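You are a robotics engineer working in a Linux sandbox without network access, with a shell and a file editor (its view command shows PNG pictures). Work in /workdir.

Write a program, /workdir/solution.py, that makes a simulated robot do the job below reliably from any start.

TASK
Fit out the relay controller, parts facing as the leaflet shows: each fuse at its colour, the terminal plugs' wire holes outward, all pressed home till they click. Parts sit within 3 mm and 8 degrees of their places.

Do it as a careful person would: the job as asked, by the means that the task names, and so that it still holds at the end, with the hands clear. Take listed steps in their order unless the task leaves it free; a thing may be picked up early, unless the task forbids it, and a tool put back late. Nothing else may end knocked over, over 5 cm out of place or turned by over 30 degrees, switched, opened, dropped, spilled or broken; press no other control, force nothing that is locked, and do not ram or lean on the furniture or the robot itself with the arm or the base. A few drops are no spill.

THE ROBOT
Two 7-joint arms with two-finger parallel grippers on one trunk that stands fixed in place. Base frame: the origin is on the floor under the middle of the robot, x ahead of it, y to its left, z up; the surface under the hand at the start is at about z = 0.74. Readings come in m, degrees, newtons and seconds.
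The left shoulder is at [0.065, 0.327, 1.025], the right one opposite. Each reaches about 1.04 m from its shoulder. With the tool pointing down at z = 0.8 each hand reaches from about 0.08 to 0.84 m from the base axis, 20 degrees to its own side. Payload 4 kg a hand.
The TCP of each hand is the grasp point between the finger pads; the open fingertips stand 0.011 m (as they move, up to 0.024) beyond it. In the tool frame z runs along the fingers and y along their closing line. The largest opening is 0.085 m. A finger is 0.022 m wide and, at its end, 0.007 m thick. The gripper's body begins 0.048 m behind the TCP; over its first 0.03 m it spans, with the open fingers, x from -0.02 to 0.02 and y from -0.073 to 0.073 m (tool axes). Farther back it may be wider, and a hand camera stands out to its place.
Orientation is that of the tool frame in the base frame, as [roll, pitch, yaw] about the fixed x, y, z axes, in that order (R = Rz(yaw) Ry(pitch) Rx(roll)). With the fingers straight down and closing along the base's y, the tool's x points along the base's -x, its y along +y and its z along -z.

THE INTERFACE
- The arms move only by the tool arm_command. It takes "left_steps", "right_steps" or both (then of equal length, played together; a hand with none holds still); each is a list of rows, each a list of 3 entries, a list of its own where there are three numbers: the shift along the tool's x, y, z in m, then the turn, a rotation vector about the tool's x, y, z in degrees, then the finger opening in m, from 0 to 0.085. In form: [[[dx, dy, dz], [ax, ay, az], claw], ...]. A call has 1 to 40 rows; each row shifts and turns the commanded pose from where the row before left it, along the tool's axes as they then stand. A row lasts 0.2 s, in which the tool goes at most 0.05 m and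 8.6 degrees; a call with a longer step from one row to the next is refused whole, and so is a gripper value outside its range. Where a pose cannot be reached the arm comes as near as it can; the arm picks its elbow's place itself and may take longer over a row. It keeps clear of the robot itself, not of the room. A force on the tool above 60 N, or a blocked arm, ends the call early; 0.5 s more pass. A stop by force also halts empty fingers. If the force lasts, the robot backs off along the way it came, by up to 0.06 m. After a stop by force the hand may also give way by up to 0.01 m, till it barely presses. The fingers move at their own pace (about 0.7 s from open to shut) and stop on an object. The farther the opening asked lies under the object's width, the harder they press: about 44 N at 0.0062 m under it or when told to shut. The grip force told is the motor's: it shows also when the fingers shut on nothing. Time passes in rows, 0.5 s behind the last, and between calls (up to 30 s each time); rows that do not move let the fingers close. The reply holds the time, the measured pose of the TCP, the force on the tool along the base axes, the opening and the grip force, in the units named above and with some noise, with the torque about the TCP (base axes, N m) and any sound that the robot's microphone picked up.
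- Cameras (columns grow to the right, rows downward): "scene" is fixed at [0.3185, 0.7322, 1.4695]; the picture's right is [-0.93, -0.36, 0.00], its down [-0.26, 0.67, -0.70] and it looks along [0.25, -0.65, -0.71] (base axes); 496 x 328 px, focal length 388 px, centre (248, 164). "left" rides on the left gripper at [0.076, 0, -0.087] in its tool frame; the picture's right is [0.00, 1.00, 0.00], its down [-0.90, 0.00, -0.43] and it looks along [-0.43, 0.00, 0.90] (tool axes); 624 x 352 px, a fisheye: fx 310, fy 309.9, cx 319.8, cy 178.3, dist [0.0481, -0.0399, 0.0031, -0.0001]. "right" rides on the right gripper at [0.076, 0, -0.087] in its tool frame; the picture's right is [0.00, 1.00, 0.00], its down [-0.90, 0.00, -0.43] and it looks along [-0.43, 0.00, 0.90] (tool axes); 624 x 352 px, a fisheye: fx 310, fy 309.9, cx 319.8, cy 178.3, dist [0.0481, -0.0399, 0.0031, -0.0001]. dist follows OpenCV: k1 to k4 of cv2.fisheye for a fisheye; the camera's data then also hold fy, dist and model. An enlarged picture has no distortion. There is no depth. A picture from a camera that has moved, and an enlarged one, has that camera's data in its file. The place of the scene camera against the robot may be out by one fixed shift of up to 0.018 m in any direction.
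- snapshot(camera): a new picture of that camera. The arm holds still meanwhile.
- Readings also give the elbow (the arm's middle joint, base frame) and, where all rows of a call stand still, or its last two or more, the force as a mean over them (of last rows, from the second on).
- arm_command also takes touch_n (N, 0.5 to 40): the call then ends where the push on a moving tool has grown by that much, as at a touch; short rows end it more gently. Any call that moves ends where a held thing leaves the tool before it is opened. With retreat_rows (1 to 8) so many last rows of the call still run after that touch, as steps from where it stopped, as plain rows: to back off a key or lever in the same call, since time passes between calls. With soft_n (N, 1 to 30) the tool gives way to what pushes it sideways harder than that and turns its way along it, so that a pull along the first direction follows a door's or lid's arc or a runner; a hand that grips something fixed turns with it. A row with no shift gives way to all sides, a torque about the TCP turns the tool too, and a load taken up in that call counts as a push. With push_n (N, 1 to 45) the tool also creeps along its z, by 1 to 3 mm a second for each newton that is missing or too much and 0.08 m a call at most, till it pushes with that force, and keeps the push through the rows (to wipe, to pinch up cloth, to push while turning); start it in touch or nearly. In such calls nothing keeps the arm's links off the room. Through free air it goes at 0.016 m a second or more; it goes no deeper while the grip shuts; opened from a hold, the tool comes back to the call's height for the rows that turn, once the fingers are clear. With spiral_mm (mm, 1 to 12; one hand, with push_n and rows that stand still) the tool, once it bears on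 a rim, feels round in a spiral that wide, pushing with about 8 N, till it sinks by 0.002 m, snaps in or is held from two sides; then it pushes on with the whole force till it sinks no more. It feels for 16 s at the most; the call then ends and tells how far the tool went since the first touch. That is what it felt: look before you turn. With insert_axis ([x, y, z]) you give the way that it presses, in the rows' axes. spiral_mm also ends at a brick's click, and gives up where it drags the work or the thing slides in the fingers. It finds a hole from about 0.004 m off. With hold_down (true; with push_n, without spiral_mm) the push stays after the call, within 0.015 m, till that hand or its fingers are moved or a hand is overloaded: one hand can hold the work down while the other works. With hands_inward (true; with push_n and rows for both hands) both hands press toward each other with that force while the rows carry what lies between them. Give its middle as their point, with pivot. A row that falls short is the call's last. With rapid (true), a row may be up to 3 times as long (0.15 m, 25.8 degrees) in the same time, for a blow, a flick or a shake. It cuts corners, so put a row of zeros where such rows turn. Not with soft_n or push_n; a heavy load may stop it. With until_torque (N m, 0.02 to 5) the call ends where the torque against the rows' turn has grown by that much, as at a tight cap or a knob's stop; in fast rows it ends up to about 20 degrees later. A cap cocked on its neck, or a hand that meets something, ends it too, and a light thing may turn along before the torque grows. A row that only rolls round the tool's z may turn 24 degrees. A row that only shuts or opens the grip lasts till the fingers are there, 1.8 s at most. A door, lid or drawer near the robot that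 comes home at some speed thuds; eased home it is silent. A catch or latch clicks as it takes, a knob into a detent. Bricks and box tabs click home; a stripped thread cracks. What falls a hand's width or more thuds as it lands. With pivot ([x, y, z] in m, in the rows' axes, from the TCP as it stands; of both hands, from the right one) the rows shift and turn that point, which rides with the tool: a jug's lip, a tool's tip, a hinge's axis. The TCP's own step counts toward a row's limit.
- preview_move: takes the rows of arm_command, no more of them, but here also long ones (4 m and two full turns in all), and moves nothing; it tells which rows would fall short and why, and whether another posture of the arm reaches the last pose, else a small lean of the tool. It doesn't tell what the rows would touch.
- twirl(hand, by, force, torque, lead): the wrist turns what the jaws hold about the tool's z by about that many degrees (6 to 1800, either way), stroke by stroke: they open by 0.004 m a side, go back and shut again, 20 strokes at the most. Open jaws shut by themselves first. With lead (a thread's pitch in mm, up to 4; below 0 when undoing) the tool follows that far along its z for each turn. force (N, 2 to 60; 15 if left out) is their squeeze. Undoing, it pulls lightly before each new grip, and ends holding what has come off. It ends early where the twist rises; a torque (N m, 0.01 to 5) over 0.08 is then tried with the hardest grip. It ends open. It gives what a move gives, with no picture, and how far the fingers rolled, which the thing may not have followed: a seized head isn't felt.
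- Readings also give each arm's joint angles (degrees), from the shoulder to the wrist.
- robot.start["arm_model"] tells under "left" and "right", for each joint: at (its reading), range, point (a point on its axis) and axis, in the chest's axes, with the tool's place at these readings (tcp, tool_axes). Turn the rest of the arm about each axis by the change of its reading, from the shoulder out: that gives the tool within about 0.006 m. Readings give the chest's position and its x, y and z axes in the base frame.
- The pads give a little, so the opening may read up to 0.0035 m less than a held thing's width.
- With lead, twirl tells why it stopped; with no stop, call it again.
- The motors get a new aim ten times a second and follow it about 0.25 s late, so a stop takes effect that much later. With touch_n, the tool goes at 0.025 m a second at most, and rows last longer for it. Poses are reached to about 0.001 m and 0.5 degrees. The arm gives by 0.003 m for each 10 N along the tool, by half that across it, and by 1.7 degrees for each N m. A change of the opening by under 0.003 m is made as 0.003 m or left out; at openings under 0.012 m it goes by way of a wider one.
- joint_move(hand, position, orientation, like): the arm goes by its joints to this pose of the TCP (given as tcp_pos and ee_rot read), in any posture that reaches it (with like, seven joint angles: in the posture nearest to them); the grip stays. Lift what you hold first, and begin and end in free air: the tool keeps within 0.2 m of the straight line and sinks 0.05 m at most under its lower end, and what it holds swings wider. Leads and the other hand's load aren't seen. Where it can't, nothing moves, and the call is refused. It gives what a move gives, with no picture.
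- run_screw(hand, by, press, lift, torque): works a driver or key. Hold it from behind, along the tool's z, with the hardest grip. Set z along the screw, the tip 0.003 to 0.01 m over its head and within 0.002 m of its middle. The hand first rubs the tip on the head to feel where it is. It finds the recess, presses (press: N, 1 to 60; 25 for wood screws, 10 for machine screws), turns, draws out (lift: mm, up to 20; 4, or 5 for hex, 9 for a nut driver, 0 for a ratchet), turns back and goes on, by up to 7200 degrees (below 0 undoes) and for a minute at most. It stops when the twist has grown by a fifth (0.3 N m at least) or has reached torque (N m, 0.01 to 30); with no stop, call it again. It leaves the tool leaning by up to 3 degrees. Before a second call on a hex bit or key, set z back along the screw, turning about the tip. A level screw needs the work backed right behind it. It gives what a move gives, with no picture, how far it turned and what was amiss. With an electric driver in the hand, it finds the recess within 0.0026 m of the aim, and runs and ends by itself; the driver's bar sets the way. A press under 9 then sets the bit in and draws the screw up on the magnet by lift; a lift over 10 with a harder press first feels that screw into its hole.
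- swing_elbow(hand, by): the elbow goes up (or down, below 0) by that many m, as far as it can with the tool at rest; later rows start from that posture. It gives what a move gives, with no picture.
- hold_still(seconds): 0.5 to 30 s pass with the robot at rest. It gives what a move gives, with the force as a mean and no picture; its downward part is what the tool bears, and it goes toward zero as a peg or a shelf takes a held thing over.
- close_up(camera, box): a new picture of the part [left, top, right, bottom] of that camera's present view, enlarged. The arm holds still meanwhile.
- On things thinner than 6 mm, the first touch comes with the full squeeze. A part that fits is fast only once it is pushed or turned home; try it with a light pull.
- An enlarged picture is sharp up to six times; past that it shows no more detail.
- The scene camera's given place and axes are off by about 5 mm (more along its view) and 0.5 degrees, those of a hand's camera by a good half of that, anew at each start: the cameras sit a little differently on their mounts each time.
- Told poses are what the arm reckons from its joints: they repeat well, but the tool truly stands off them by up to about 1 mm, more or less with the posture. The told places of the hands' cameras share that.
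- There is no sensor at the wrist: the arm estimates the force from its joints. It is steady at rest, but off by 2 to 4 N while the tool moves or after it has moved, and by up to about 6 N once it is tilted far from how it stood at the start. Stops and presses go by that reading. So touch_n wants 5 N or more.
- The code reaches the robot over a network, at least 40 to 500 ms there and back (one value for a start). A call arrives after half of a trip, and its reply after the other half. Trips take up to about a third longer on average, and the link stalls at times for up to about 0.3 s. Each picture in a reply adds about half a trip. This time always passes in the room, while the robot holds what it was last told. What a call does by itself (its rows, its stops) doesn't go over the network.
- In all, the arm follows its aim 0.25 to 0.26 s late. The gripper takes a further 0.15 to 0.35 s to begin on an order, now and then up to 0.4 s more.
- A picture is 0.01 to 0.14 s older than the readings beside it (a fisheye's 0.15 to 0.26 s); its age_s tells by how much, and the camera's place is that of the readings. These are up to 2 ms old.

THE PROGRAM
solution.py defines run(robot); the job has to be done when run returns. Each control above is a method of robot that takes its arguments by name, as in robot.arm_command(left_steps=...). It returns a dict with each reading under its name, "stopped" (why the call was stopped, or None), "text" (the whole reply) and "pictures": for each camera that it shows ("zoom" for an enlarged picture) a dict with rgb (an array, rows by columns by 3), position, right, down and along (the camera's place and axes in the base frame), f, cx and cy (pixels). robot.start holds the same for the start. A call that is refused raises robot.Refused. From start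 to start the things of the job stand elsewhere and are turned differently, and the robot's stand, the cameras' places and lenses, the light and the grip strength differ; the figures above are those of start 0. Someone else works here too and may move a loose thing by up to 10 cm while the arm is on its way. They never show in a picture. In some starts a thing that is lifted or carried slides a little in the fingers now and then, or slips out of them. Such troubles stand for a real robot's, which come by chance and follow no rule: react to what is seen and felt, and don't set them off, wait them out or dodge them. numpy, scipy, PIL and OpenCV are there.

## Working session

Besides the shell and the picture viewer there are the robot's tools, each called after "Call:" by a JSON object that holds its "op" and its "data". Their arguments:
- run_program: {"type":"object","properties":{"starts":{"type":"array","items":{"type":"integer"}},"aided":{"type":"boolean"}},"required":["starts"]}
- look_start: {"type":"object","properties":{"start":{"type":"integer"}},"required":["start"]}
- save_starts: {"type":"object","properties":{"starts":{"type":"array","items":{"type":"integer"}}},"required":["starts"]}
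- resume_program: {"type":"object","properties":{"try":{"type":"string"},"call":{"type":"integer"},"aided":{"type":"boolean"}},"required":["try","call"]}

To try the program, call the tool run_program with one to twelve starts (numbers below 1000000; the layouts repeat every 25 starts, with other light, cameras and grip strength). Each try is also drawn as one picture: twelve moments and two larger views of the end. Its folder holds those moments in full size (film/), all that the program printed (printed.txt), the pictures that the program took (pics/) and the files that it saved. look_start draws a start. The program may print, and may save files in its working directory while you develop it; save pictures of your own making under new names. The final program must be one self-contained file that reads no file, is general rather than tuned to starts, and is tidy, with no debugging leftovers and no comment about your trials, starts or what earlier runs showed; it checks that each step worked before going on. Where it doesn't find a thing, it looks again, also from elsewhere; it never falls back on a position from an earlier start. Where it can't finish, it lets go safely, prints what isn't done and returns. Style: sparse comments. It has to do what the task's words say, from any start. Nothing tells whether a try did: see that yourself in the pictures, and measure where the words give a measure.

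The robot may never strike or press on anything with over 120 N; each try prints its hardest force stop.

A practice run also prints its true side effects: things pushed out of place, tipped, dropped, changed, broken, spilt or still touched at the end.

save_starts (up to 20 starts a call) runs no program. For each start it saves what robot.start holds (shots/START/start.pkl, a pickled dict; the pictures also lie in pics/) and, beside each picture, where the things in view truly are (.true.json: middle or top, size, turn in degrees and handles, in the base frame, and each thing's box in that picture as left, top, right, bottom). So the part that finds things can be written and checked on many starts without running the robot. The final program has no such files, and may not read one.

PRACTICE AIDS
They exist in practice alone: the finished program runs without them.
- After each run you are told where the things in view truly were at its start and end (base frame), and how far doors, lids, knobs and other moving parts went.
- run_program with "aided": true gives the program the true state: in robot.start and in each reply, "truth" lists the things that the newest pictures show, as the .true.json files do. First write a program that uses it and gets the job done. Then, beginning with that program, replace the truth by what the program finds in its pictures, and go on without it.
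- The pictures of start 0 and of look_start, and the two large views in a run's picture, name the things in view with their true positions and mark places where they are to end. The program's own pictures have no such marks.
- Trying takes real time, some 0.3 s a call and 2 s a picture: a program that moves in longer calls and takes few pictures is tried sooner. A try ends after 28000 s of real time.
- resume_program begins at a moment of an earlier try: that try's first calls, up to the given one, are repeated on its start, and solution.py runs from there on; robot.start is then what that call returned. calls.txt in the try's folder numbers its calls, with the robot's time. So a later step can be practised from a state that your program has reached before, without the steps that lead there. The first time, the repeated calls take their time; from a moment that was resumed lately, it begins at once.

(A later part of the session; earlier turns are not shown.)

View /workdir/v/a.png

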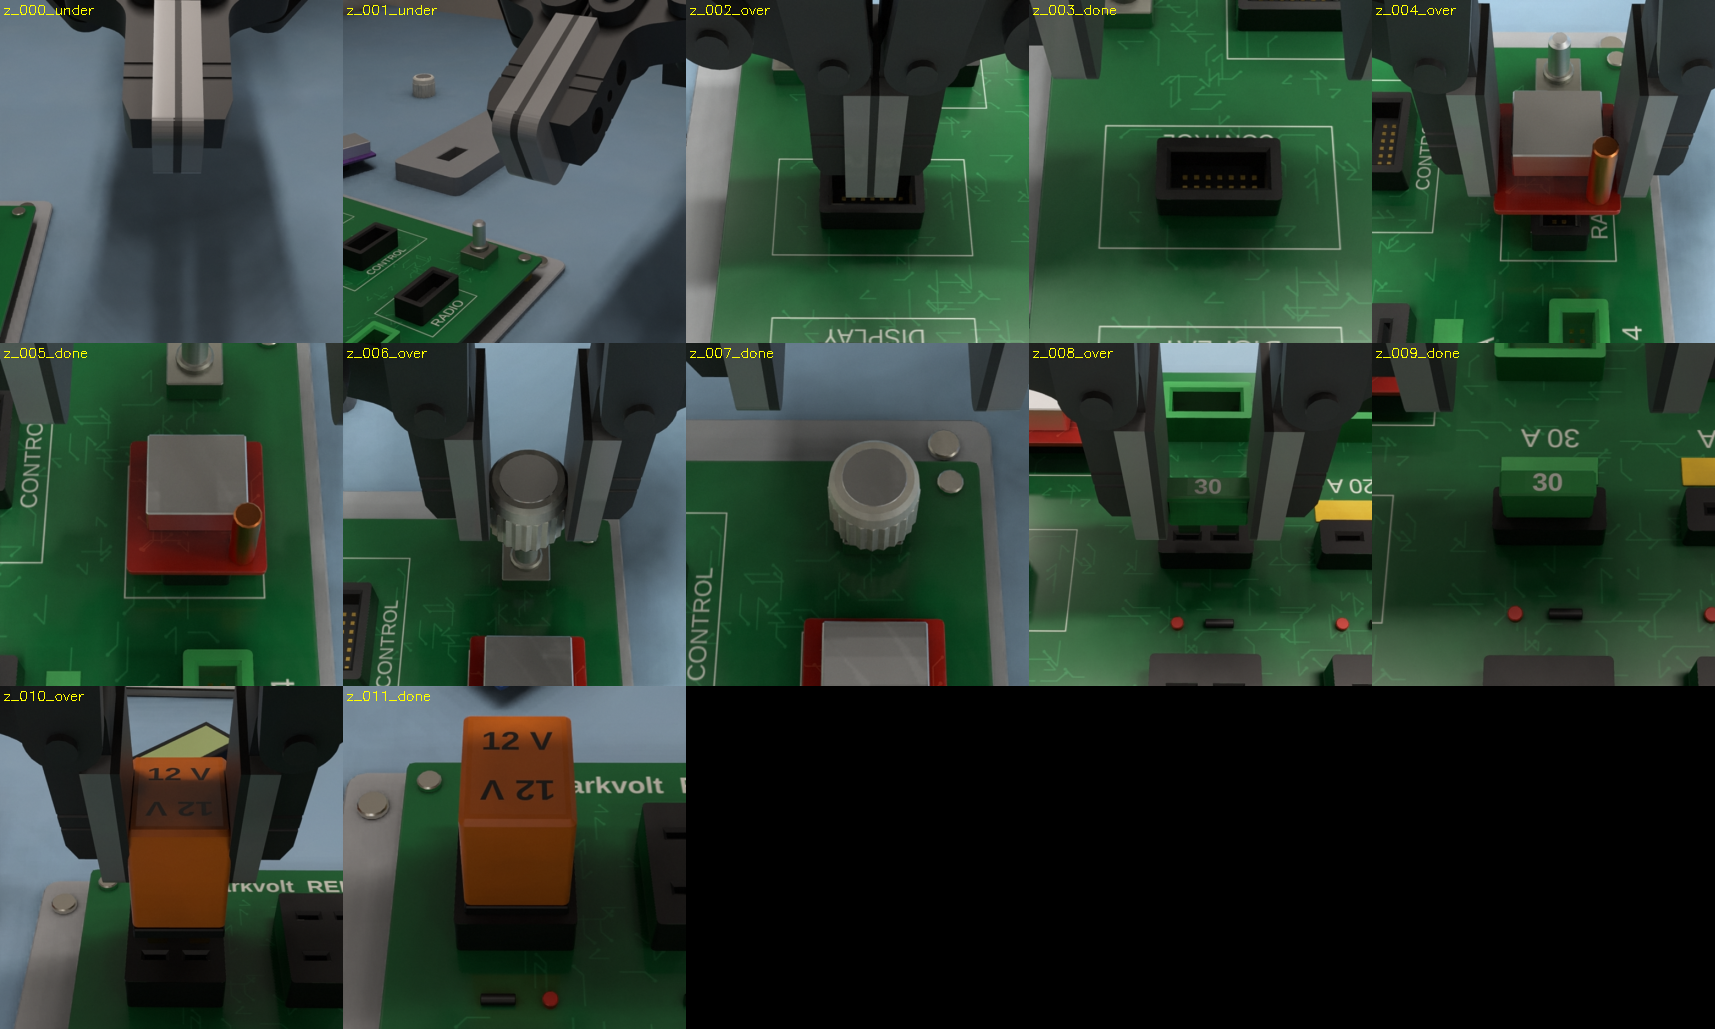

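```bash
cd /workdir && ls && wc -l src/* && cat src/a_head.py src/b_kin.py
```

```text
board_fit.pkl
board_fit2.pkl
board_fit3.pkl
board_fit4.pkl
body.py
cat.py
dev2.py
devlib.py
fit_board.py
fit_board2.py
fit_board3.py
fit_board4.py
fit_fing.py
fit_parts.py
fit_racks.py
fitm.py
lst.py
mont.py
ortho.py
parts_fit.pkl
pics
runs
shots
solution.py
src
st0.pkl
st0.py
start0
t_kin.py
t_kin2.py
t_orth.py
v
   81 src/a_head.py
  101 src/b_kin.py
  257 src/c_vision.py
  439 total
"""Fits fuses, terminal plugs, modules, knob and relays to the relay controller."""
import numpy as np
import cv2
from scipy import ndimage
from scipy.optimize import least_squares
from scipy.spatial.transform import Rotation

MM = 0.001
HANDS = ("left", "right")
EX, EY, EZ = np.eye(3)


def vec(*v):
    return np.array(v, float)


def unit(v):
    return v / (np.linalg.norm(v) + 1e-12)


def rot(axis, degrees):
    x, y, z = unit(np.asarray(axis, float))
    k = np.array([[0, -z, y], [z, 0, -x], [-y, x, 0]])
    a = np.radians(degrees)
    return np.eye(3) + np.sin(a) * k + (1 - np.cos(a)) * (k @ k)


def rotvec(R):
    return Rotation.from_matrix(R).as_rotvec()


def from_rotvec(v):
    return rot(v, np.degrees(np.linalg.norm(v)))


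def angle(R):
    return float(np.degrees(np.arccos(np.clip((np.trace(R) - 1) / 2, -1, 1))))


def wrap(degrees):
    return (degrees + 180) % 360 - 180


def heading(v):
    return float(np.degrees(np.arctan2(v[1], v[0])))


def pose(R=None, p=(0, 0, 0)):
    T = np.eye(4)
    if R is not None:
        T[:3, :3] = R
    T[:3, 3] = p
    return T


def inv(T):
    return pose(T[:3, :3].T, -T[:3, :3].T @ T[:3, 3])


def apply(T, points):
    return np.asarray(points) @ T[:3, :3].T + T[:3, 3]


def shifted(T, by):
    return pose(T[:3, :3], T[:3, 3] + by)


def gap(A, B):
    """Distance and angle between two poses."""
    return float(np.linalg.norm(A[:3, 3] - B[:3, 3])), angle(A[:3, :3].T @ B[:3, :3])


def blend(A, B, share):
    turn = from_rotvec(share * rotvec(A[:3, :3].T @ B[:3, :3]))
    return pose(A[:3, :3] @ turn, A[:3, 3] + share * (B[:3, 3] - A[:3, 3]))


def downward(yaw=0.0, lean=0.0, roll=0.0):
    """Tool axes, fingers down; at yaw 0 the camera is on the robot's side and lean points the fingers ahead."""
    return rot(EZ, yaw) @ rot(EY, -lean) @ rot(EX, roll) @ np.diag([-1.0, 1.0, -1.0])


# ---------------------------------------------------------------- arm kinematics

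class Kinematics:
    def __init__(self, model, chest):
        self.limits = np.array(model["range"], float)
        self.axes = np.array([unit(np.array(a)) for a in model["axis"]]) @ chest[:3, :3].T
        self.points = apply(chest, model["point"])
        self.tool = chest @ pose(np.array(model["tool_axes"]).T, model["tcp"])
        self.tool, self.points, self.axes = self.chain(-np.array(model["at"]))
        self.tool[:3, :3] = Rotation.from_matrix(self.tool[:3, :3]).as_matrix()
        self.signs = np.sign(self.axes.sum(1))
        z = self.points[:, 2]
        self.shoulder = vec(*self.points[0, :2], z[1])
        self.upper, self.fore, self.hand = z[3] - z[1], z[5] - z[3], self.tool[2, 3] - z[5]
        self.side = np.sign(self.shoulder[1])

    def chain(self, q):
        """Tool pose, joint places and joint axes."""
        R, t = np.eye(3), np.zeros(3)
        points, axes = np.empty((7, 3)), np.empty((7, 3))
        for i in range(7):
            points[i], axes[i] = R @ self.points[i] + t, R @ self.axes[i]
            Q = rot(self.axes[i], q[i])
            t = t + R @ (self.points[i] - Q @ self.points[i])
            R = R @ Q
        return pose(R, t) @ self.tool, points, axes

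    def refine(self, T, q):
        q = np.array(q, float)
        for _ in range(14):
            now, points, axes = self.chain(q)
            error = np.r_[T[:3, 3] - now[:3, 3], 0.3 * rotvec(T[:3, :3] @ now[:3, :3].T)]
            if np.abs(error).max() < 5e-5:
                return q
            J = np.vstack([np.cross(axes, now[:3, 3] - points).T, 0.3 * axes.T])
            step = np.degrees(J.T @ np.linalg.solve(J @ J.T + 1e-5 * np.eye(6), error))
            q += step * min(1.0, 20 / np.abs(step).max())
        return None

    def strain(self, q):
        """Cost of standing near a joint's end or near a singular posture."""
        q = np.atleast_2d(q)
        room = np.minimum(q - self.limits[:, 0], self.limits[:, 1] - q)
        cost = (np.maximum(0, 1 - room / vec(30, 20, 30, 22, 30, 18, 25)) ** 2).sum(1) * 6
        cost += 3 * np.maximum(0, 1 - np.abs(q[:, 5]) / 25) ** 2 + 2 * np.maximum(0, 1 - np.abs(q[:, 1]) / 18) ** 2
        return np.where(room.min(1) < 4, np.inf, cost)

    def rough(self, T):
        """Elbow-up postures of an arm without link offsets, with their costs."""
        reach = T[:3, 3] - self.hand * T[:3, 2] - self.shoulder
        d = np.linalg.norm(reach)
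        if not 0.2 < d < self.upper + self.fore - 0.003:
            return np.zeros((0, 7)), np.zeros(0)
        ahead = reach / d
        up = unit(EZ - ahead * ahead[2])
        swivel = np.radians(np.arange(-30, 71, 10.0))
        along = (self.upper ** 2 - self.fore ** 2 + d * d) / (2 * d)
        out = np.outer(np.cos(swivel), up) + np.outer(np.sin(swivel), self.side * np.cross(up, ahead))
        elbow = along * ahead + np.sqrt(max(self.upper ** 2 - along ** 2, 0)) * out

        def aim(v):
            a = np.stack([np.arctan2(v[:, 1], v[:, 0]), np.arctan2(np.hypot(v[:, 0], v[:, 1]), v[:, 2])], 1)
            return a, Rotation.from_euler("ZY", a).as_matrix()
        a12, R2 = aim(elbow)
        a34, R4 = aim(np.einsum("nji,nj->ni", R2, reach - elbow))
        M = np.transpose(R2 @ R4, (0, 2, 1)) @ T[:3, :3] @ self.tool[:3, :3].T
        a56, R6 = aim(M[:, :, 2])
        M = np.transpose(R6, (0, 2, 1)) @ M
        q = np.degrees(np.hstack([a12, a34, a56, np.arctan2(M[:, 1, :1], M[:, 0, :1])]))
        flipped = q * vec(1, 1, 1, 1, 1, -1, 1) + vec(0, 0, 0, 0, 180, 0, 180)
        q = wrap(np.vstack([q, flipped]) * self.signs)
        low = np.maximum(0, 0.10 - elbow[:, 2]) * 30
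        cost = self.strain(q) + np.tile(((np.degrees(swivel) - 15) / 35) ** 2 + low, 2) + (q[:, 4] / 130) ** 2
        return q, cost

    def cost(self, T):
        costs = self.rough(T)[1]
        return float(costs.min()) if len(costs) else np.inf

    def solve(self, T, near=None, then=()):
        """A comfortable posture at T from which the poses in 'then' can be followed."""
        q, cost = self.rough(T)
        if near is not None and len(q):
            cost = cost + (np.abs(q - near) / 200).sum(1)
        best = (np.inf, None)
        for i in np.argsort(cost)[:6]:
            if cost[i] > best[0] or not np.isfinite(cost[i]):
                break
            exact = last = self.refine(T, q[i])
            total, before = cost[i], T
            for goal in (T, *then):
                steps = 1 + int(max(np.array(gap(before, goal)) / (0.08, 25)))
                for k in range(steps):
                    last = None if last is None else self.refine(blend(before, goal, (k + 1) / steps), last)
                total += np.inf if last is None else 0.5 * self.strain(last)[0]
                before = goal
            if total < best[0]:
                best = (total, exact)
        return best[1]
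```

```bash
cd /workdir && cat src/c_vision.py && cat dev2.py && cat fitm.py
```

```text
# ---------------------------------------------------------------- pictures and shapes

def sample(image, uv):
    flat = np.asarray(uv, np.float32).reshape(-1, 2)
    padded = np.zeros((-(-len(flat) // 512) * 512 or 512, 2), np.float32)
    padded[:len(flat)] = flat
    out = cv2.remap(image, padded.reshape(-1, 512, 2), None, cv2.INTER_LINEAR, borderMode=cv2.BORDER_REPLICATE)
    return out.reshape(len(padded), -1)[:len(flat)].reshape(np.shape(uv)[:-1] + image.shape[2:])


def camera_pose(picture):
    R = np.stack([picture["right"], picture["down"], picture["along"]], 1)
    return pose(Rotation.from_matrix(R).as_matrix(), picture["position"])


class Lens:
    def __init__(self, picture):
        self.f = vec(picture["f"], picture.get("fy", picture["f"]))
        self.centre = vec(picture["cx"], picture["cy"]) - 0.5
        self.bend = picture["dist"] if picture.get("model") == "fisheye" else None
        self.size = vec(*picture["rgb"].shape[1::-1])

    def bent(self, t):
        return t * np.polyval(np.r_[self.bend[::-1], 1.0], t * t)

    def project(self, p):
        if self.bend is None:
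            return self.centre + self.f * p[..., :2] / np.maximum(p[..., 2:], 1e-3)
        r = np.hypot(p[..., :1], p[..., 1:2]) + 1e-12
        return self.centre + self.f * p[..., :2] / r * self.bent(np.minimum(np.arctan2(r, p[..., 2:]), 1.35))

    def rays(self, uv):
        m = (np.asarray(uv, float) - self.centre) / self.f
        if self.bend is None:
            d = np.concatenate([m, np.ones_like(m[..., :1])], -1)
            return d / np.linalg.norm(d, axis=-1, keepdims=True)
        r = np.hypot(m[..., :1], m[..., 1:]) + 1e-12
        grid = np.linspace(0, 1.35, 600)
        t = np.interp(r, self.bent(grid), grid)
        return np.concatenate([m / r * np.sin(t), np.cos(t)], -1)

    def shows(self, uv, border=3):
        return ((uv >= border) & (uv <= self.size - 1 - border)).all(-1)


class View:
    """A picture with its camera's pose T and the solids that ride in front of that camera."""

    def __init__(self, picture, correction=np.eye(4)):
        self.lens = Lens(picture)
        self.told = camera_pose(picture)
        self.T = self.told @ correction
        self.rgb = picture["rgb"]
        self.tone = np.log(cv2.GaussianBlur(self.rgb.astype(np.float32), (0, 0), 0.8) + 12)
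        self.screens = []

    def project(self, points):
        return self.lens.project(apply(inv(self.T), points))

    def rays(self, uv):
        return self.lens.rays(uv) @ self.T[:3, :3].T

    def on_level(self, uv, z):
        d = self.rays(uv)
        return self.T[:3, 3] + d * ((z - self.T[2, 3]) / np.minimum(d[..., 2:], -1e-3))

    def scale(self, point):
        """Pixels to a metre at that point."""
        p = apply(inv(self.T), point)
        return self.lens.f[0] / (p[2] if self.lens.bend is None else np.linalg.norm(p))


def pierce(origins, directions, boxes):
    """Where along each ray it enters each box; inf for a miss."""
    slope = 1 / np.where(np.abs(directions) < 1e-9, 1e-9, directions)[:, None]
    origins = np.broadcast_to(origins, directions.shape)[:, None]
    a, b = (boxes[:, 0] - origins) * slope, (boxes[:, 1] - origins) * slope
    enter, leave = np.minimum(a, b).max(2), np.maximum(a, b).min(2)
    return np.where((enter < leave) & (leave > 0), enter, np.inf)


def hidden(points, eye, screens):
    out = np.zeros(len(points), bool)
    for T, boxes in screens:
        local = apply(inv(T), points)
        out |= (pierce(local, apply(inv(T), eye) - local, boxes) < 1).any(1)
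    return out


def corners(boxes):
    pick = np.array([[i, j, k] for i in (0, 1) for j in (0, 1) for k in (0, 1)])
    return boxes[:, pick, np.arange(3)]


def block(stuff, size, z, at=(0, 0), bevel=0.0):
    """A box, or with one number for its size an upright cylinder; all in mm."""
    return stuff, size, z, at, bevel


class Shape:
    """Solids and flat marks (rectangles: centre, two half sides), with points along their edges."""

    def __init__(self, blocks, marks=(), spacing=1.2):
        self.stuffs = [b[0] for b in blocks]
        self.round = np.array([np.isscalar(b[1]) for b in blocks])
        halves = [np.broadcast_to(b[1], 2) / 2 for b in blocks]
        self.boxes = MM * np.array([[[*(b[3] - h), b[2][0]], [*(b[3] + h), b[2][1]]] for b, h in zip(blocks, halves)])
        self.cores = self.boxes.copy()
        lines = []
        for i, (lo, hi) in enumerate(self.boxes):
            bevel = blocks[i][4] * MM
            lines += self.cylinder_lines(lo, hi, bevel) if self.round[i] else self.box_lines(lo, hi, bevel)
            trim = np.minimum(0.1 * MM + 0.45 * bevel, (hi - lo) / 3)
            trim[:2] += 0.15 * (hi - lo)[:2] * self.round[i]
            self.cores[i] += [trim, -trim]
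        for centre, u, v in MM * np.array(marks, float).reshape(-1, 3, 3):
            n = unit(np.cross(u, v))
            lines += [(centre + s * a - b, centre + s * a + b, n, n, 0.0, 0) for a, b in ((u, v), (v, u)) for s in (1, -1)]
        self.start, self.end, self.n1, self.n2, self.radius, self.flank = (np.array(c) for c in zip(*lines))
        counts = np.maximum(1, np.linalg.norm(self.end - self.start, axis=1) / (spacing * MM)).astype(int)
        self.line = np.repeat(np.arange(len(counts)), counts)
        self.share = np.concatenate([(np.arange(n) + 0.75) / (n + 0.5) for n in counts])[:, None]
        self.corners = corners(self.boxes).reshape(-1, 3)
        self.lo, self.hi = self.corners.min(0), self.corners.max(0)
        self.middle = (self.lo + self.hi) / 2
        self.reach = np.linalg.norm(self.hi - self.lo) / 2

    @staticmethod
    def box_lines(lo, hi, bevel):
        centre, half, lines = (lo + hi) / 2, (hi - lo) / 2 - bevel, []
        for k in range(3):
            d, a, b = np.roll(np.eye(3), -k, 0)
            for n1, n2 in ((a, b), (a, -b), (-a, b), (-a, -b)):
                mid = centre + half * (n1 + n2)
                lines.append((mid - half * d, mid + half * d, n1, n2, bevel, 0))
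        return lines

    @staticmethod
    def cylinder_lines(lo, hi, bevel):
        centre, half = (lo + hi) / 2, (hi - lo) / 2
        lines = [(centre - half * EZ, centre + half * EZ, EX, EX, half[0], s) for s in (1, -1)]
        n = int(np.clip(half[0] * 4000, 10, 36))
        for a in np.arange(n) * 2 * np.pi / n:
            out = vec(np.cos(a), np.sin(a), 0)
            for up in (EZ, -EZ):
                mid, along = centre + (half - bevel) * (out + up), np.cross(EZ, out) * 0.2 * MM
                lines.append((mid - along, mid + along, out, up, bevel, 0))
        return lines

    def outline(self, eye, line, share):
        """Edge points as seen from eye, their directions, and which of them face it."""
        a, b, n1, n2, flank = self.start[line], self.end[line], self.n1[line], self.n2[line], self.flank[line]
        p = a + share * (b - a)
        d = (b - a) / np.linalg.norm(b - a, axis=1, keepdims=True)
        sight = (eye - p) / np.linalg.norm(eye - p, axis=1, keepdims=True)
        c1, c2 = (sight * n1).sum(1), (sight * n2).sum(1)
        across = np.cross(d, sight)
        across /= np.linalg.norm(across, axis=1, keepdims=True) + 1e-9
        across *= np.where(flank != 0, flank, np.sign((across * (n1 + n2)).sum(1)))[:, None]
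        crease = (np.minimum(c1, c2) > 0) & (flank == 0)
        p = p + self.radius[line, None] * np.where(crease[:, None], (n1 + n2) * 0.7071, across)
        facing = (flank != 0) | np.where(crease, np.minimum(c1, c2) > 0.12, np.maximum(c1, c2) > 0.02)
        return p, d, facing & (np.abs((d * sight).sum(1)) < 0.97), crease

    def paint(self, T, view, step):
        """Index of the solid that each step-th pixel shows; -1 for none."""
        canvas = np.full((view.lens.size[::-1] // step).astype(int), -1, np.int16)
        uv = (view.project(apply(T, corners(self.boxes))) + 0.5) / step - 0.5
        eye = apply(inv(T), view.T[:3, 3])
        away = np.maximum(self.boxes[:, 0] - eye, eye - self.boxes[:, 1])
        apart = self.boxes[:, None, 0] >= self.boxes[None, :, 1] - 1e-5
        before = (apart & (eye > self.boxes[:, None, 0])).any(2) | (apart & (eye < self.boxes[None, :, 1])).any(2).T
        for i in np.lexsort((-np.linalg.norm(np.maximum(away, 0), axis=1), before.sum(1) - before.sum(0))):
            hull = cv2.convexHull(np.clip(uv[i] * 16, -3e5, 3e5).round().astype(np.int32))
            cv2.fillConvexPoly(canvas, hull, int(i), cv2.LINE_8, 4)
        return canvas


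class Edges:
    """The edges in one picture that lie near those of a posed shape."""

    def __init__(self, shape, T, view, reach, screens=(), every=1):
        line, share = shape.line[::every], shape.share[::every]
        eye = view.T[:3, 3]
        local = apply(inv(T), eye)
        p, d, seen, crease = shape.outline(local, line, share)
        uv = view.project(apply(T, p))
        i = np.flatnonzero(seen & view.lens.shows(uv))
        i = i[~(pierce(p[i], local - p[i], shape.cores) < 1).any(1)]
        self.due = len(i)
        i = i[~hidden(apply(T, p[i]), eye, [*screens, *view.screens])]
        self.line, self.share, self.points, self.crease, uv = line[i], share[i], p[i], crease[i], uv[i]
        along = view.project(apply(T, p[i] + d[i] * 1e-4)) - uv
        along /= np.linalg.norm(along, axis=1, keepdims=True) + 1e-12
        self.normal = along[:, ::-1] * vec(-1, 1)
        self.scale = view.scale(apply(T, p[i].mean(0) if len(i) else shape.middle))
        pixels = max(2.0, reach * self.scale)
        pitch = max(0.7, pixels / 12)
        t = np.arange(-np.ceil(pixels / pitch) - 3, np.ceil(pixels / pitch) + 4) * pitch
        spread = vec(-1, -0.5, 0, 0.5, 1) * max(1.0, 0.45 * MM * self.scale)
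        grid = uv[:, None, None] + t[:, None, None] * self.normal[:, None, None] + spread[:, None] * along[:, None, None]
        profile = sample(view.tone, grid).mean(2)
        change = ndimage.gaussian_filter1d(profile, max(0.8, 0.08 * MM * self.scale / pitch), axis=1, order=1)
        shade = change.mean(2, keepdims=True)
        force = np.linalg.norm(change - 0.6 * shade, axis=2)[:, 2:-2] * max(2.0, 0.3 * MM * self.scale / pitch)
        t = t[2:-2]
        peak = (force[:, 1:-1] >= force[:, :-2]) & (force[:, 1:-1] > force[:, 2:])
        merit = peak * np.tanh(force[:, 1:-1] / 0.25) * np.exp(-(t[1:-1] / pixels) ** 2)
        k, rows = merit.argmax(1) + 1, np.arange(len(i))
        a, b, c = force[rows, k - 1], force[rows, k], force[rows, k + 1]
        offset = t[k] + pitch * np.clip((a - c) / (2 * np.minimum(a - 2 * b + c, -1e-9)), -1, 1)
        self.found = uv + offset[:, None] * self.normal
        self.weight = peak[rows, k - 1] * np.clip((b - 0.012) / 0.06, 0, 1) * np.where(self.crease, 0.6, 1.0)
        self.miss = offset / self.scale

    def errors(self, lens, T):
        """Distances in m; T takes the shape's frame to the camera's."""
        return ((lens.project(apply(T, self.points)) - self.found) * self.normal).sum(1) / self.scale

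    def hits(self, within):
        return self.weight / np.where(self.crease, 0.6, 1.0) * np.exp(-(self.miss / within) ** 2)


def nudge(x):
    return pose(from_rotvec(x[3:6]), x[:3])


def descend(errors, weights, width, priors, count, rounds=3):
    """Gauss-Newton steps that discount errors beyond width; priors are in units of their spread."""
    x = np.zeros(count)
    both = lambda v: np.r_[errors(v) / width, priors(v)]
    first = both(x)
    J = np.stack([(both(1e-5 * e) - first) / 1e-5 for e in np.eye(count)], 1)
    for _ in range(rounds):
        r = first + J @ x
        w = np.ones(len(r))
        w[:len(weights)] = weights / (1 + r[:len(weights)] ** 2) ** 2
        x = x - np.linalg.solve((J.T * w) @ J + 1e-3 * np.eye(count), (J.T * w) @ r)
    return x


def slide(shape, T, view, radius, screens=()):
    """The shift across the line of sight that lays the shape's edges best on the picture's."""
    edges = Edges(shape, T, view, MM, screens, every=1 + len(shape.line) // 1500)
    if len(edges.points) < 8:
        return np.zeros(3)
    points, step = apply(T, edges.points), max(radius / 11, 0.4 * MM)
    tone = cv2.GaussianBlur(view.tone - 0.6 * view.tone.mean(2, keepdims=True), (0, 0), 0.6 * step * edges.scale)
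    gx, gy = (cv2.Sobel(tone, -1, *d) * step * edges.scale / 8 for d in ((1, 0), (0, 1)))
    tensor = np.stack([(gx * gx).sum(2), 2 * (gx * gy).sum(2), (gy * gy).sum(2)], -1)
    a, b = (g.ravel() * step for g in np.mgrid[-11:12, -11:12])
    shifts = np.outer(a, view.T[:3, 0]) + np.outer(b, view.T[:3, 1])
    nx, ny = edges.normal.T
    force = (sample(tensor, view.project(points + shifts[:, None])) * np.stack([nx * nx, nx * ny, ny * ny], 1)).sum(2)
    return shifts[np.tanh(np.sqrt(np.maximum(force, 0)) / 0.08).mean(1).argmax()]

import pickle,time
np.set_printoptions(precision=4,suppress=True,linewidth=170)
def proj(c,P):
    d=P-c['position']; x=d@c['right']; y=d@c['down']; z=d@c['along']
    if c.get('model')=='fisheye':
        r=np.hypot(x,y)+1e-12; t=np.arctan2(r,z); k=c['dist']
        td=t*(1+k[0]*t**2+k[1]*t**4+k[2]*t**6+k[3]*t**8)
        return c['cx']+c['f']*td*x/r, c['cy']+c['fy']*td*y/r
    return c['cx']+c['f']*x/z, c['cy']+c['f']*y/z
class H:
    def __init__(s,robot,model=None):
        s.r=robot; s.last=robot.start; s.n=0
        st=model or robot.start
        s.K={h:Kinematics(st['arm_model'][h],pose(np.array(st['chest axes']).T,st['chest position'])) for h in HANDS}
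        s.g={h:min(0.085,robot.start[h+'_gripper_width']) for h in HANDS}
        s.c={}
        for h in HANDS:
            c=st['pictures'][h]; T=s.T(h,st)
            s.c[h]=dict(c,**{k:T[:3,:3].T@c[k] for k in('right','down','along')}); s.c[h]['position']=apply(inv(T),c['position'])
    def T(s,h,o=None):
        o=o or s.last
        return pose(Rotation.from_euler('xyz',o[h+'_ee_rot'],degrees=True).as_matrix(),o[h+'_tcp_pos'])
    def cam(s,h):
        c=s.c[h]; T=s.T(h)
        return dict(c,position=apply(T,c['position']),**{k:T[:3,:3]@c[k] for k in('right','down','along')})
    def rep(s,what,h,T,o,verbose=False):
        t0=s.last['time']; s.last=o; N=s.T(h)
        extra=[l for l in o['text'].split('\n') if l.split(':')[0] not in o and 'allow' not in l]
        print(what,h,'t',o['time'],'dt',round(o['time']-t0,1),N[:3,3],'err',np.round((N[:3,3]-T[:3,3])*1000,1),round(gap(N,T)[1],1),o[h+'_joint angles'],'F',o[h+'_force'],'w',o[h+'_gripper_width'],o[h+'_finger_force'],o['stopped'],extra)
        if verbose: print({k:v for k,v in o.items() if k not in('text','pictures','truth')})
        return o
    def go(s,h,T,then=()):
        q=s.K[h].solve(T,np.array(s.last[h+'_joint angles']),then)
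        if q is None: print('no ik',h,T); return
        try: o=s.r.joint_move(hand=h,position=T[:3,3].tolist(),orientation=Rotation.from_matrix(T[:3,:3]).as_euler('xyz',degrees=True).tolist(),like=q.tolist())
        except s.r.Refused as e: print('refused',e); return
        print('  like',q.round(1),'dq',np.abs(q-s.last[h+'_joint angles']).max().round())
        return s.rep('go',h,T,o)
    def rows(s,h,T,g,step):
        A=s.T(h); d,a=gap(A,T); n=int(max(1,np.ceil(d/step),np.ceil(a/8)))
        rows=[]
        for i in range(n):
            Dl=inv(blend(A,T,i/n))@blend(A,T,(i+1)/n)
            rows.append([Dl[:3,3].tolist(),np.degrees(rotvec(Dl[:3,:3])).tolist(),g])
        return rows
    def move(s,h,T,g=None,step=0.03,hold=0,verbose=False,**k):
        if g is None: g=s.g[h]
        s.g[h]=g
        o=s.r.arm_command(**{h+'_steps':s.rows(h,T,g,step)+[[[0,0,0],[0,0,0],g]]*hold},**k)
        return s.rep('move',h,T,o,verbose)
    def grip(s,h,g,n=1,**k):
        s.g[h]=g
        return s.rep('grip',h,s.T(h),s.r.arm_command(**{h+'_steps':[[[0,0,0],[0,0,0],g]]*n},**k))
    def keep(s,tag,h,o,key):
        c=dict(o['pictures'][key]); c['tag']=tag; c['hand']=h
        c['o']={k:v for k,v in s.last.items() if k not in('pictures','text')}
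        c['truth']=o.get('truth')
        cv2.imwrite(f'z_{s.n:03d}_{tag}.png',c.pop('rgb')[:,:,::-1]); pickle.dump(c,open(f'z_{s.n:03d}_{tag}.pkl','wb')); s.n+=1
    def zoom(s,h,P,half,tag):
        u,v=proj(s.cam(h),np.array(P))
        b=[int(max(0,u-half)),int(max(0,v-half)),int(min(623,u+half)),int(min(351,v+half))]
        try: o=s.r.close_up(camera=h,box=b)
        except s.r.Refused as e: print('refused',e,b); return
        s.keep(tag,h,o,'zoom'); return o
    def snap(s,h,tag):
        o=s.r.snapshot(camera=h); s.keep(tag,h,o,h); return o
    def look(s,h,P,yaw,lean,dist,tag,half=45,roll=0,off=0.03):
        R=downward(yaw,lean,roll)
        if s.go(h,pose(R,np.array(P)-R[:,2]*dist-R[:,0]*off)) is None: return
        s.grip(h,s.g[h],2)
        return s.zoom(h,P,half,tag)
import glob,pickle,sys
for f in ['a_head','b_kin','c_vision']: exec(open(f'/workdir/src/{f}.py').read())
np.set_printoptions(precision=2,suppress=True,linewidth=170)
def load(f):
    c=pickle.load(open(f[:-4]+'.pkl','rb')); c['rgb']=cv2.imread(f[:-4]+'.png')[:,:,::-1].copy(); return c
def draw(view,shape,T,screens=(),im=None,col=(255,0,255),reach=0.0005):
    im=view.rgb.copy() if im is None else im
    e=Edges(shape,T,view,reach,screens)
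    for u,w in zip(view.project(apply(T,e.points)),e.hits(0.00025)):
        cv2.circle(im,tuple((u*16).round().astype(int)),16,col if w>0.4 else (255,255,0),-1,cv2.LINE_AA,4)
    return im
def sheet(ims,out,cols=3,s=1.0):
    ims=[cv2.resize(i,None,fx=s,fy=s,interpolation=cv2.INTER_AREA) for i in ims]
    h=max(i.shape[0] for i in ims); w=max(i.shape[1] for i in ims)
    M=np.zeros((h*-(-len(ims)//cols),w*cols,3),np.uint8)
    for k,i in enumerate(ims): M[k//cols*h:k//cols*h+i.shape[0],k%cols*w:k%cols*w+i.shape[1]]=i
    cv2.imwrite(out,M[:,:,::-1])
def fit(build,dims,poses,pics,which,corr,free_corr=True,reaches=(3,3,2,2,1,1,.6,.6,.4,.4,.3),fixed=(),nuis=0.0004,nrot=0.001,screens=None,verbose=True,prior=None):
    """pics: list of pictures; which: index of pose for each; corr: dict hand->4x4"""
    keys=[k for k in dims if k not in fixed]; dims=dict(dims); d0=dict(dims)
    views=[View(p) for p in pics]; N=[np.eye(4) for p in pics]; corr=dict(corr); poses=list(poses)
    nk,npz,nv=len(keys),len(poses),len(pics)
    for it,reach in enumerate(reaches):
        sh=build(dims)
        for v,p,n in zip(views,pics,N): v.T=v.told@corr[p['hand']]@n
        E=[Edges(sh,poses[w],v,reach*MM,screens[w] if screens else ()) for v,w in zip(views,which)]
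        cache={}
        def unpack(x):
            return x[:nk],x[nk:nk+6*npz].reshape(-1,6),x[nk+6*npz:nk+6*npz+12].reshape(2,6),x[nk+6*npz+12:].reshape(-1,6)
        def errors(x):
            d,xp,xc,xn=unpack(x); key=d.tobytes()
            if key not in cache:
                s=build({**dims,**{k:dims[k]+v*1000 for k,v in zip(keys,d)}})
                cache[key]=[s.outline(apply(inv(poses[w]),v.T[:3,3]),e.line,e.share)[0] for e,v,w in zip(E,views,which)]
            out=[]
            for i,(e,v,w,p) in enumerate(zip(E,views,which,pics)):
                e.points=cache[key][i]
                C=v.told@corr[p['hand']]@nudge(xc[HANDS.index(p['hand'])])@N[i]@nudge(xn[i])
                out.append(e.errors(v.lens,inv(C)@poses[w]@nudge(xp[w])))
            return np.concatenate(out)
        def priors(x):
            d,xp,xc,xn=unpack(x)
            out=[(d+np.array([(dims[k]-d0[k])*MM for k in keys]))/(0.002 if it>1 else 1e-5),(xc/(vec(*[.004]*3,*[.008]*3) if free_corr else 1e-7)).ravel()]
            for n,xx in zip(N,xn):
                out.append((np.r_[n[:3,3],rotvec(n[:3,:3])]+xx)/vec(*[nuis]*3,*[nrot]*3))
            if prior: out.append(prior([P@nudge(y) for P,y in zip(poses,xp)],{**dims,**{k:dims[k]+v*1000 for k,v in zip(keys,d)}}))
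            return np.concatenate(out)
        x=descend(errors,np.concatenate([e.weight for e in E]),reach*MM*0.45,priors,nk+6*npz+12+6*nv,4)
        d,xp,xc,xn=unpack(x)
        for k,v in zip(keys,d): dims[k]+=v*1000
        poses=[P@nudge(y) for P,y in zip(poses,xp)]
        for h,y in zip(HANDS,xc): corr[h]=corr[h]@nudge(y)
        N=[n@nudge(y) for n,y in zip(N,xn)]
    sh=build(dims)
    for v,p,n in zip(views,pics,N): v.T=v.told@corr[p['hand']]@n
    if verbose:
        print({k:round(float(v),2) for k,v in dims.items()})
        for P in poses: print('pose',P[:3,3]*1000,Rotation.from_matrix(P[:3,:3]).as_euler('xyz',degrees=True))
        if free_corr:
            for h in HANDS: print(h,corr[h][:3,3]*1000,np.degrees(rotvec(corr[h][:3,:3])))
        for v,w,n in zip(views,which,N):
            e=Edges(sh,poses[w],v,0.0005); print('  view',n[:3,3]*1000,np.degrees(rotvec(n[:3,:3])),len(e.miss),round(e.hits(.00025).mean(),2),round(np.median(np.abs(e.miss[e.weight>.3]))*1000,3))
    return dims,poses,corr,views,sh
```

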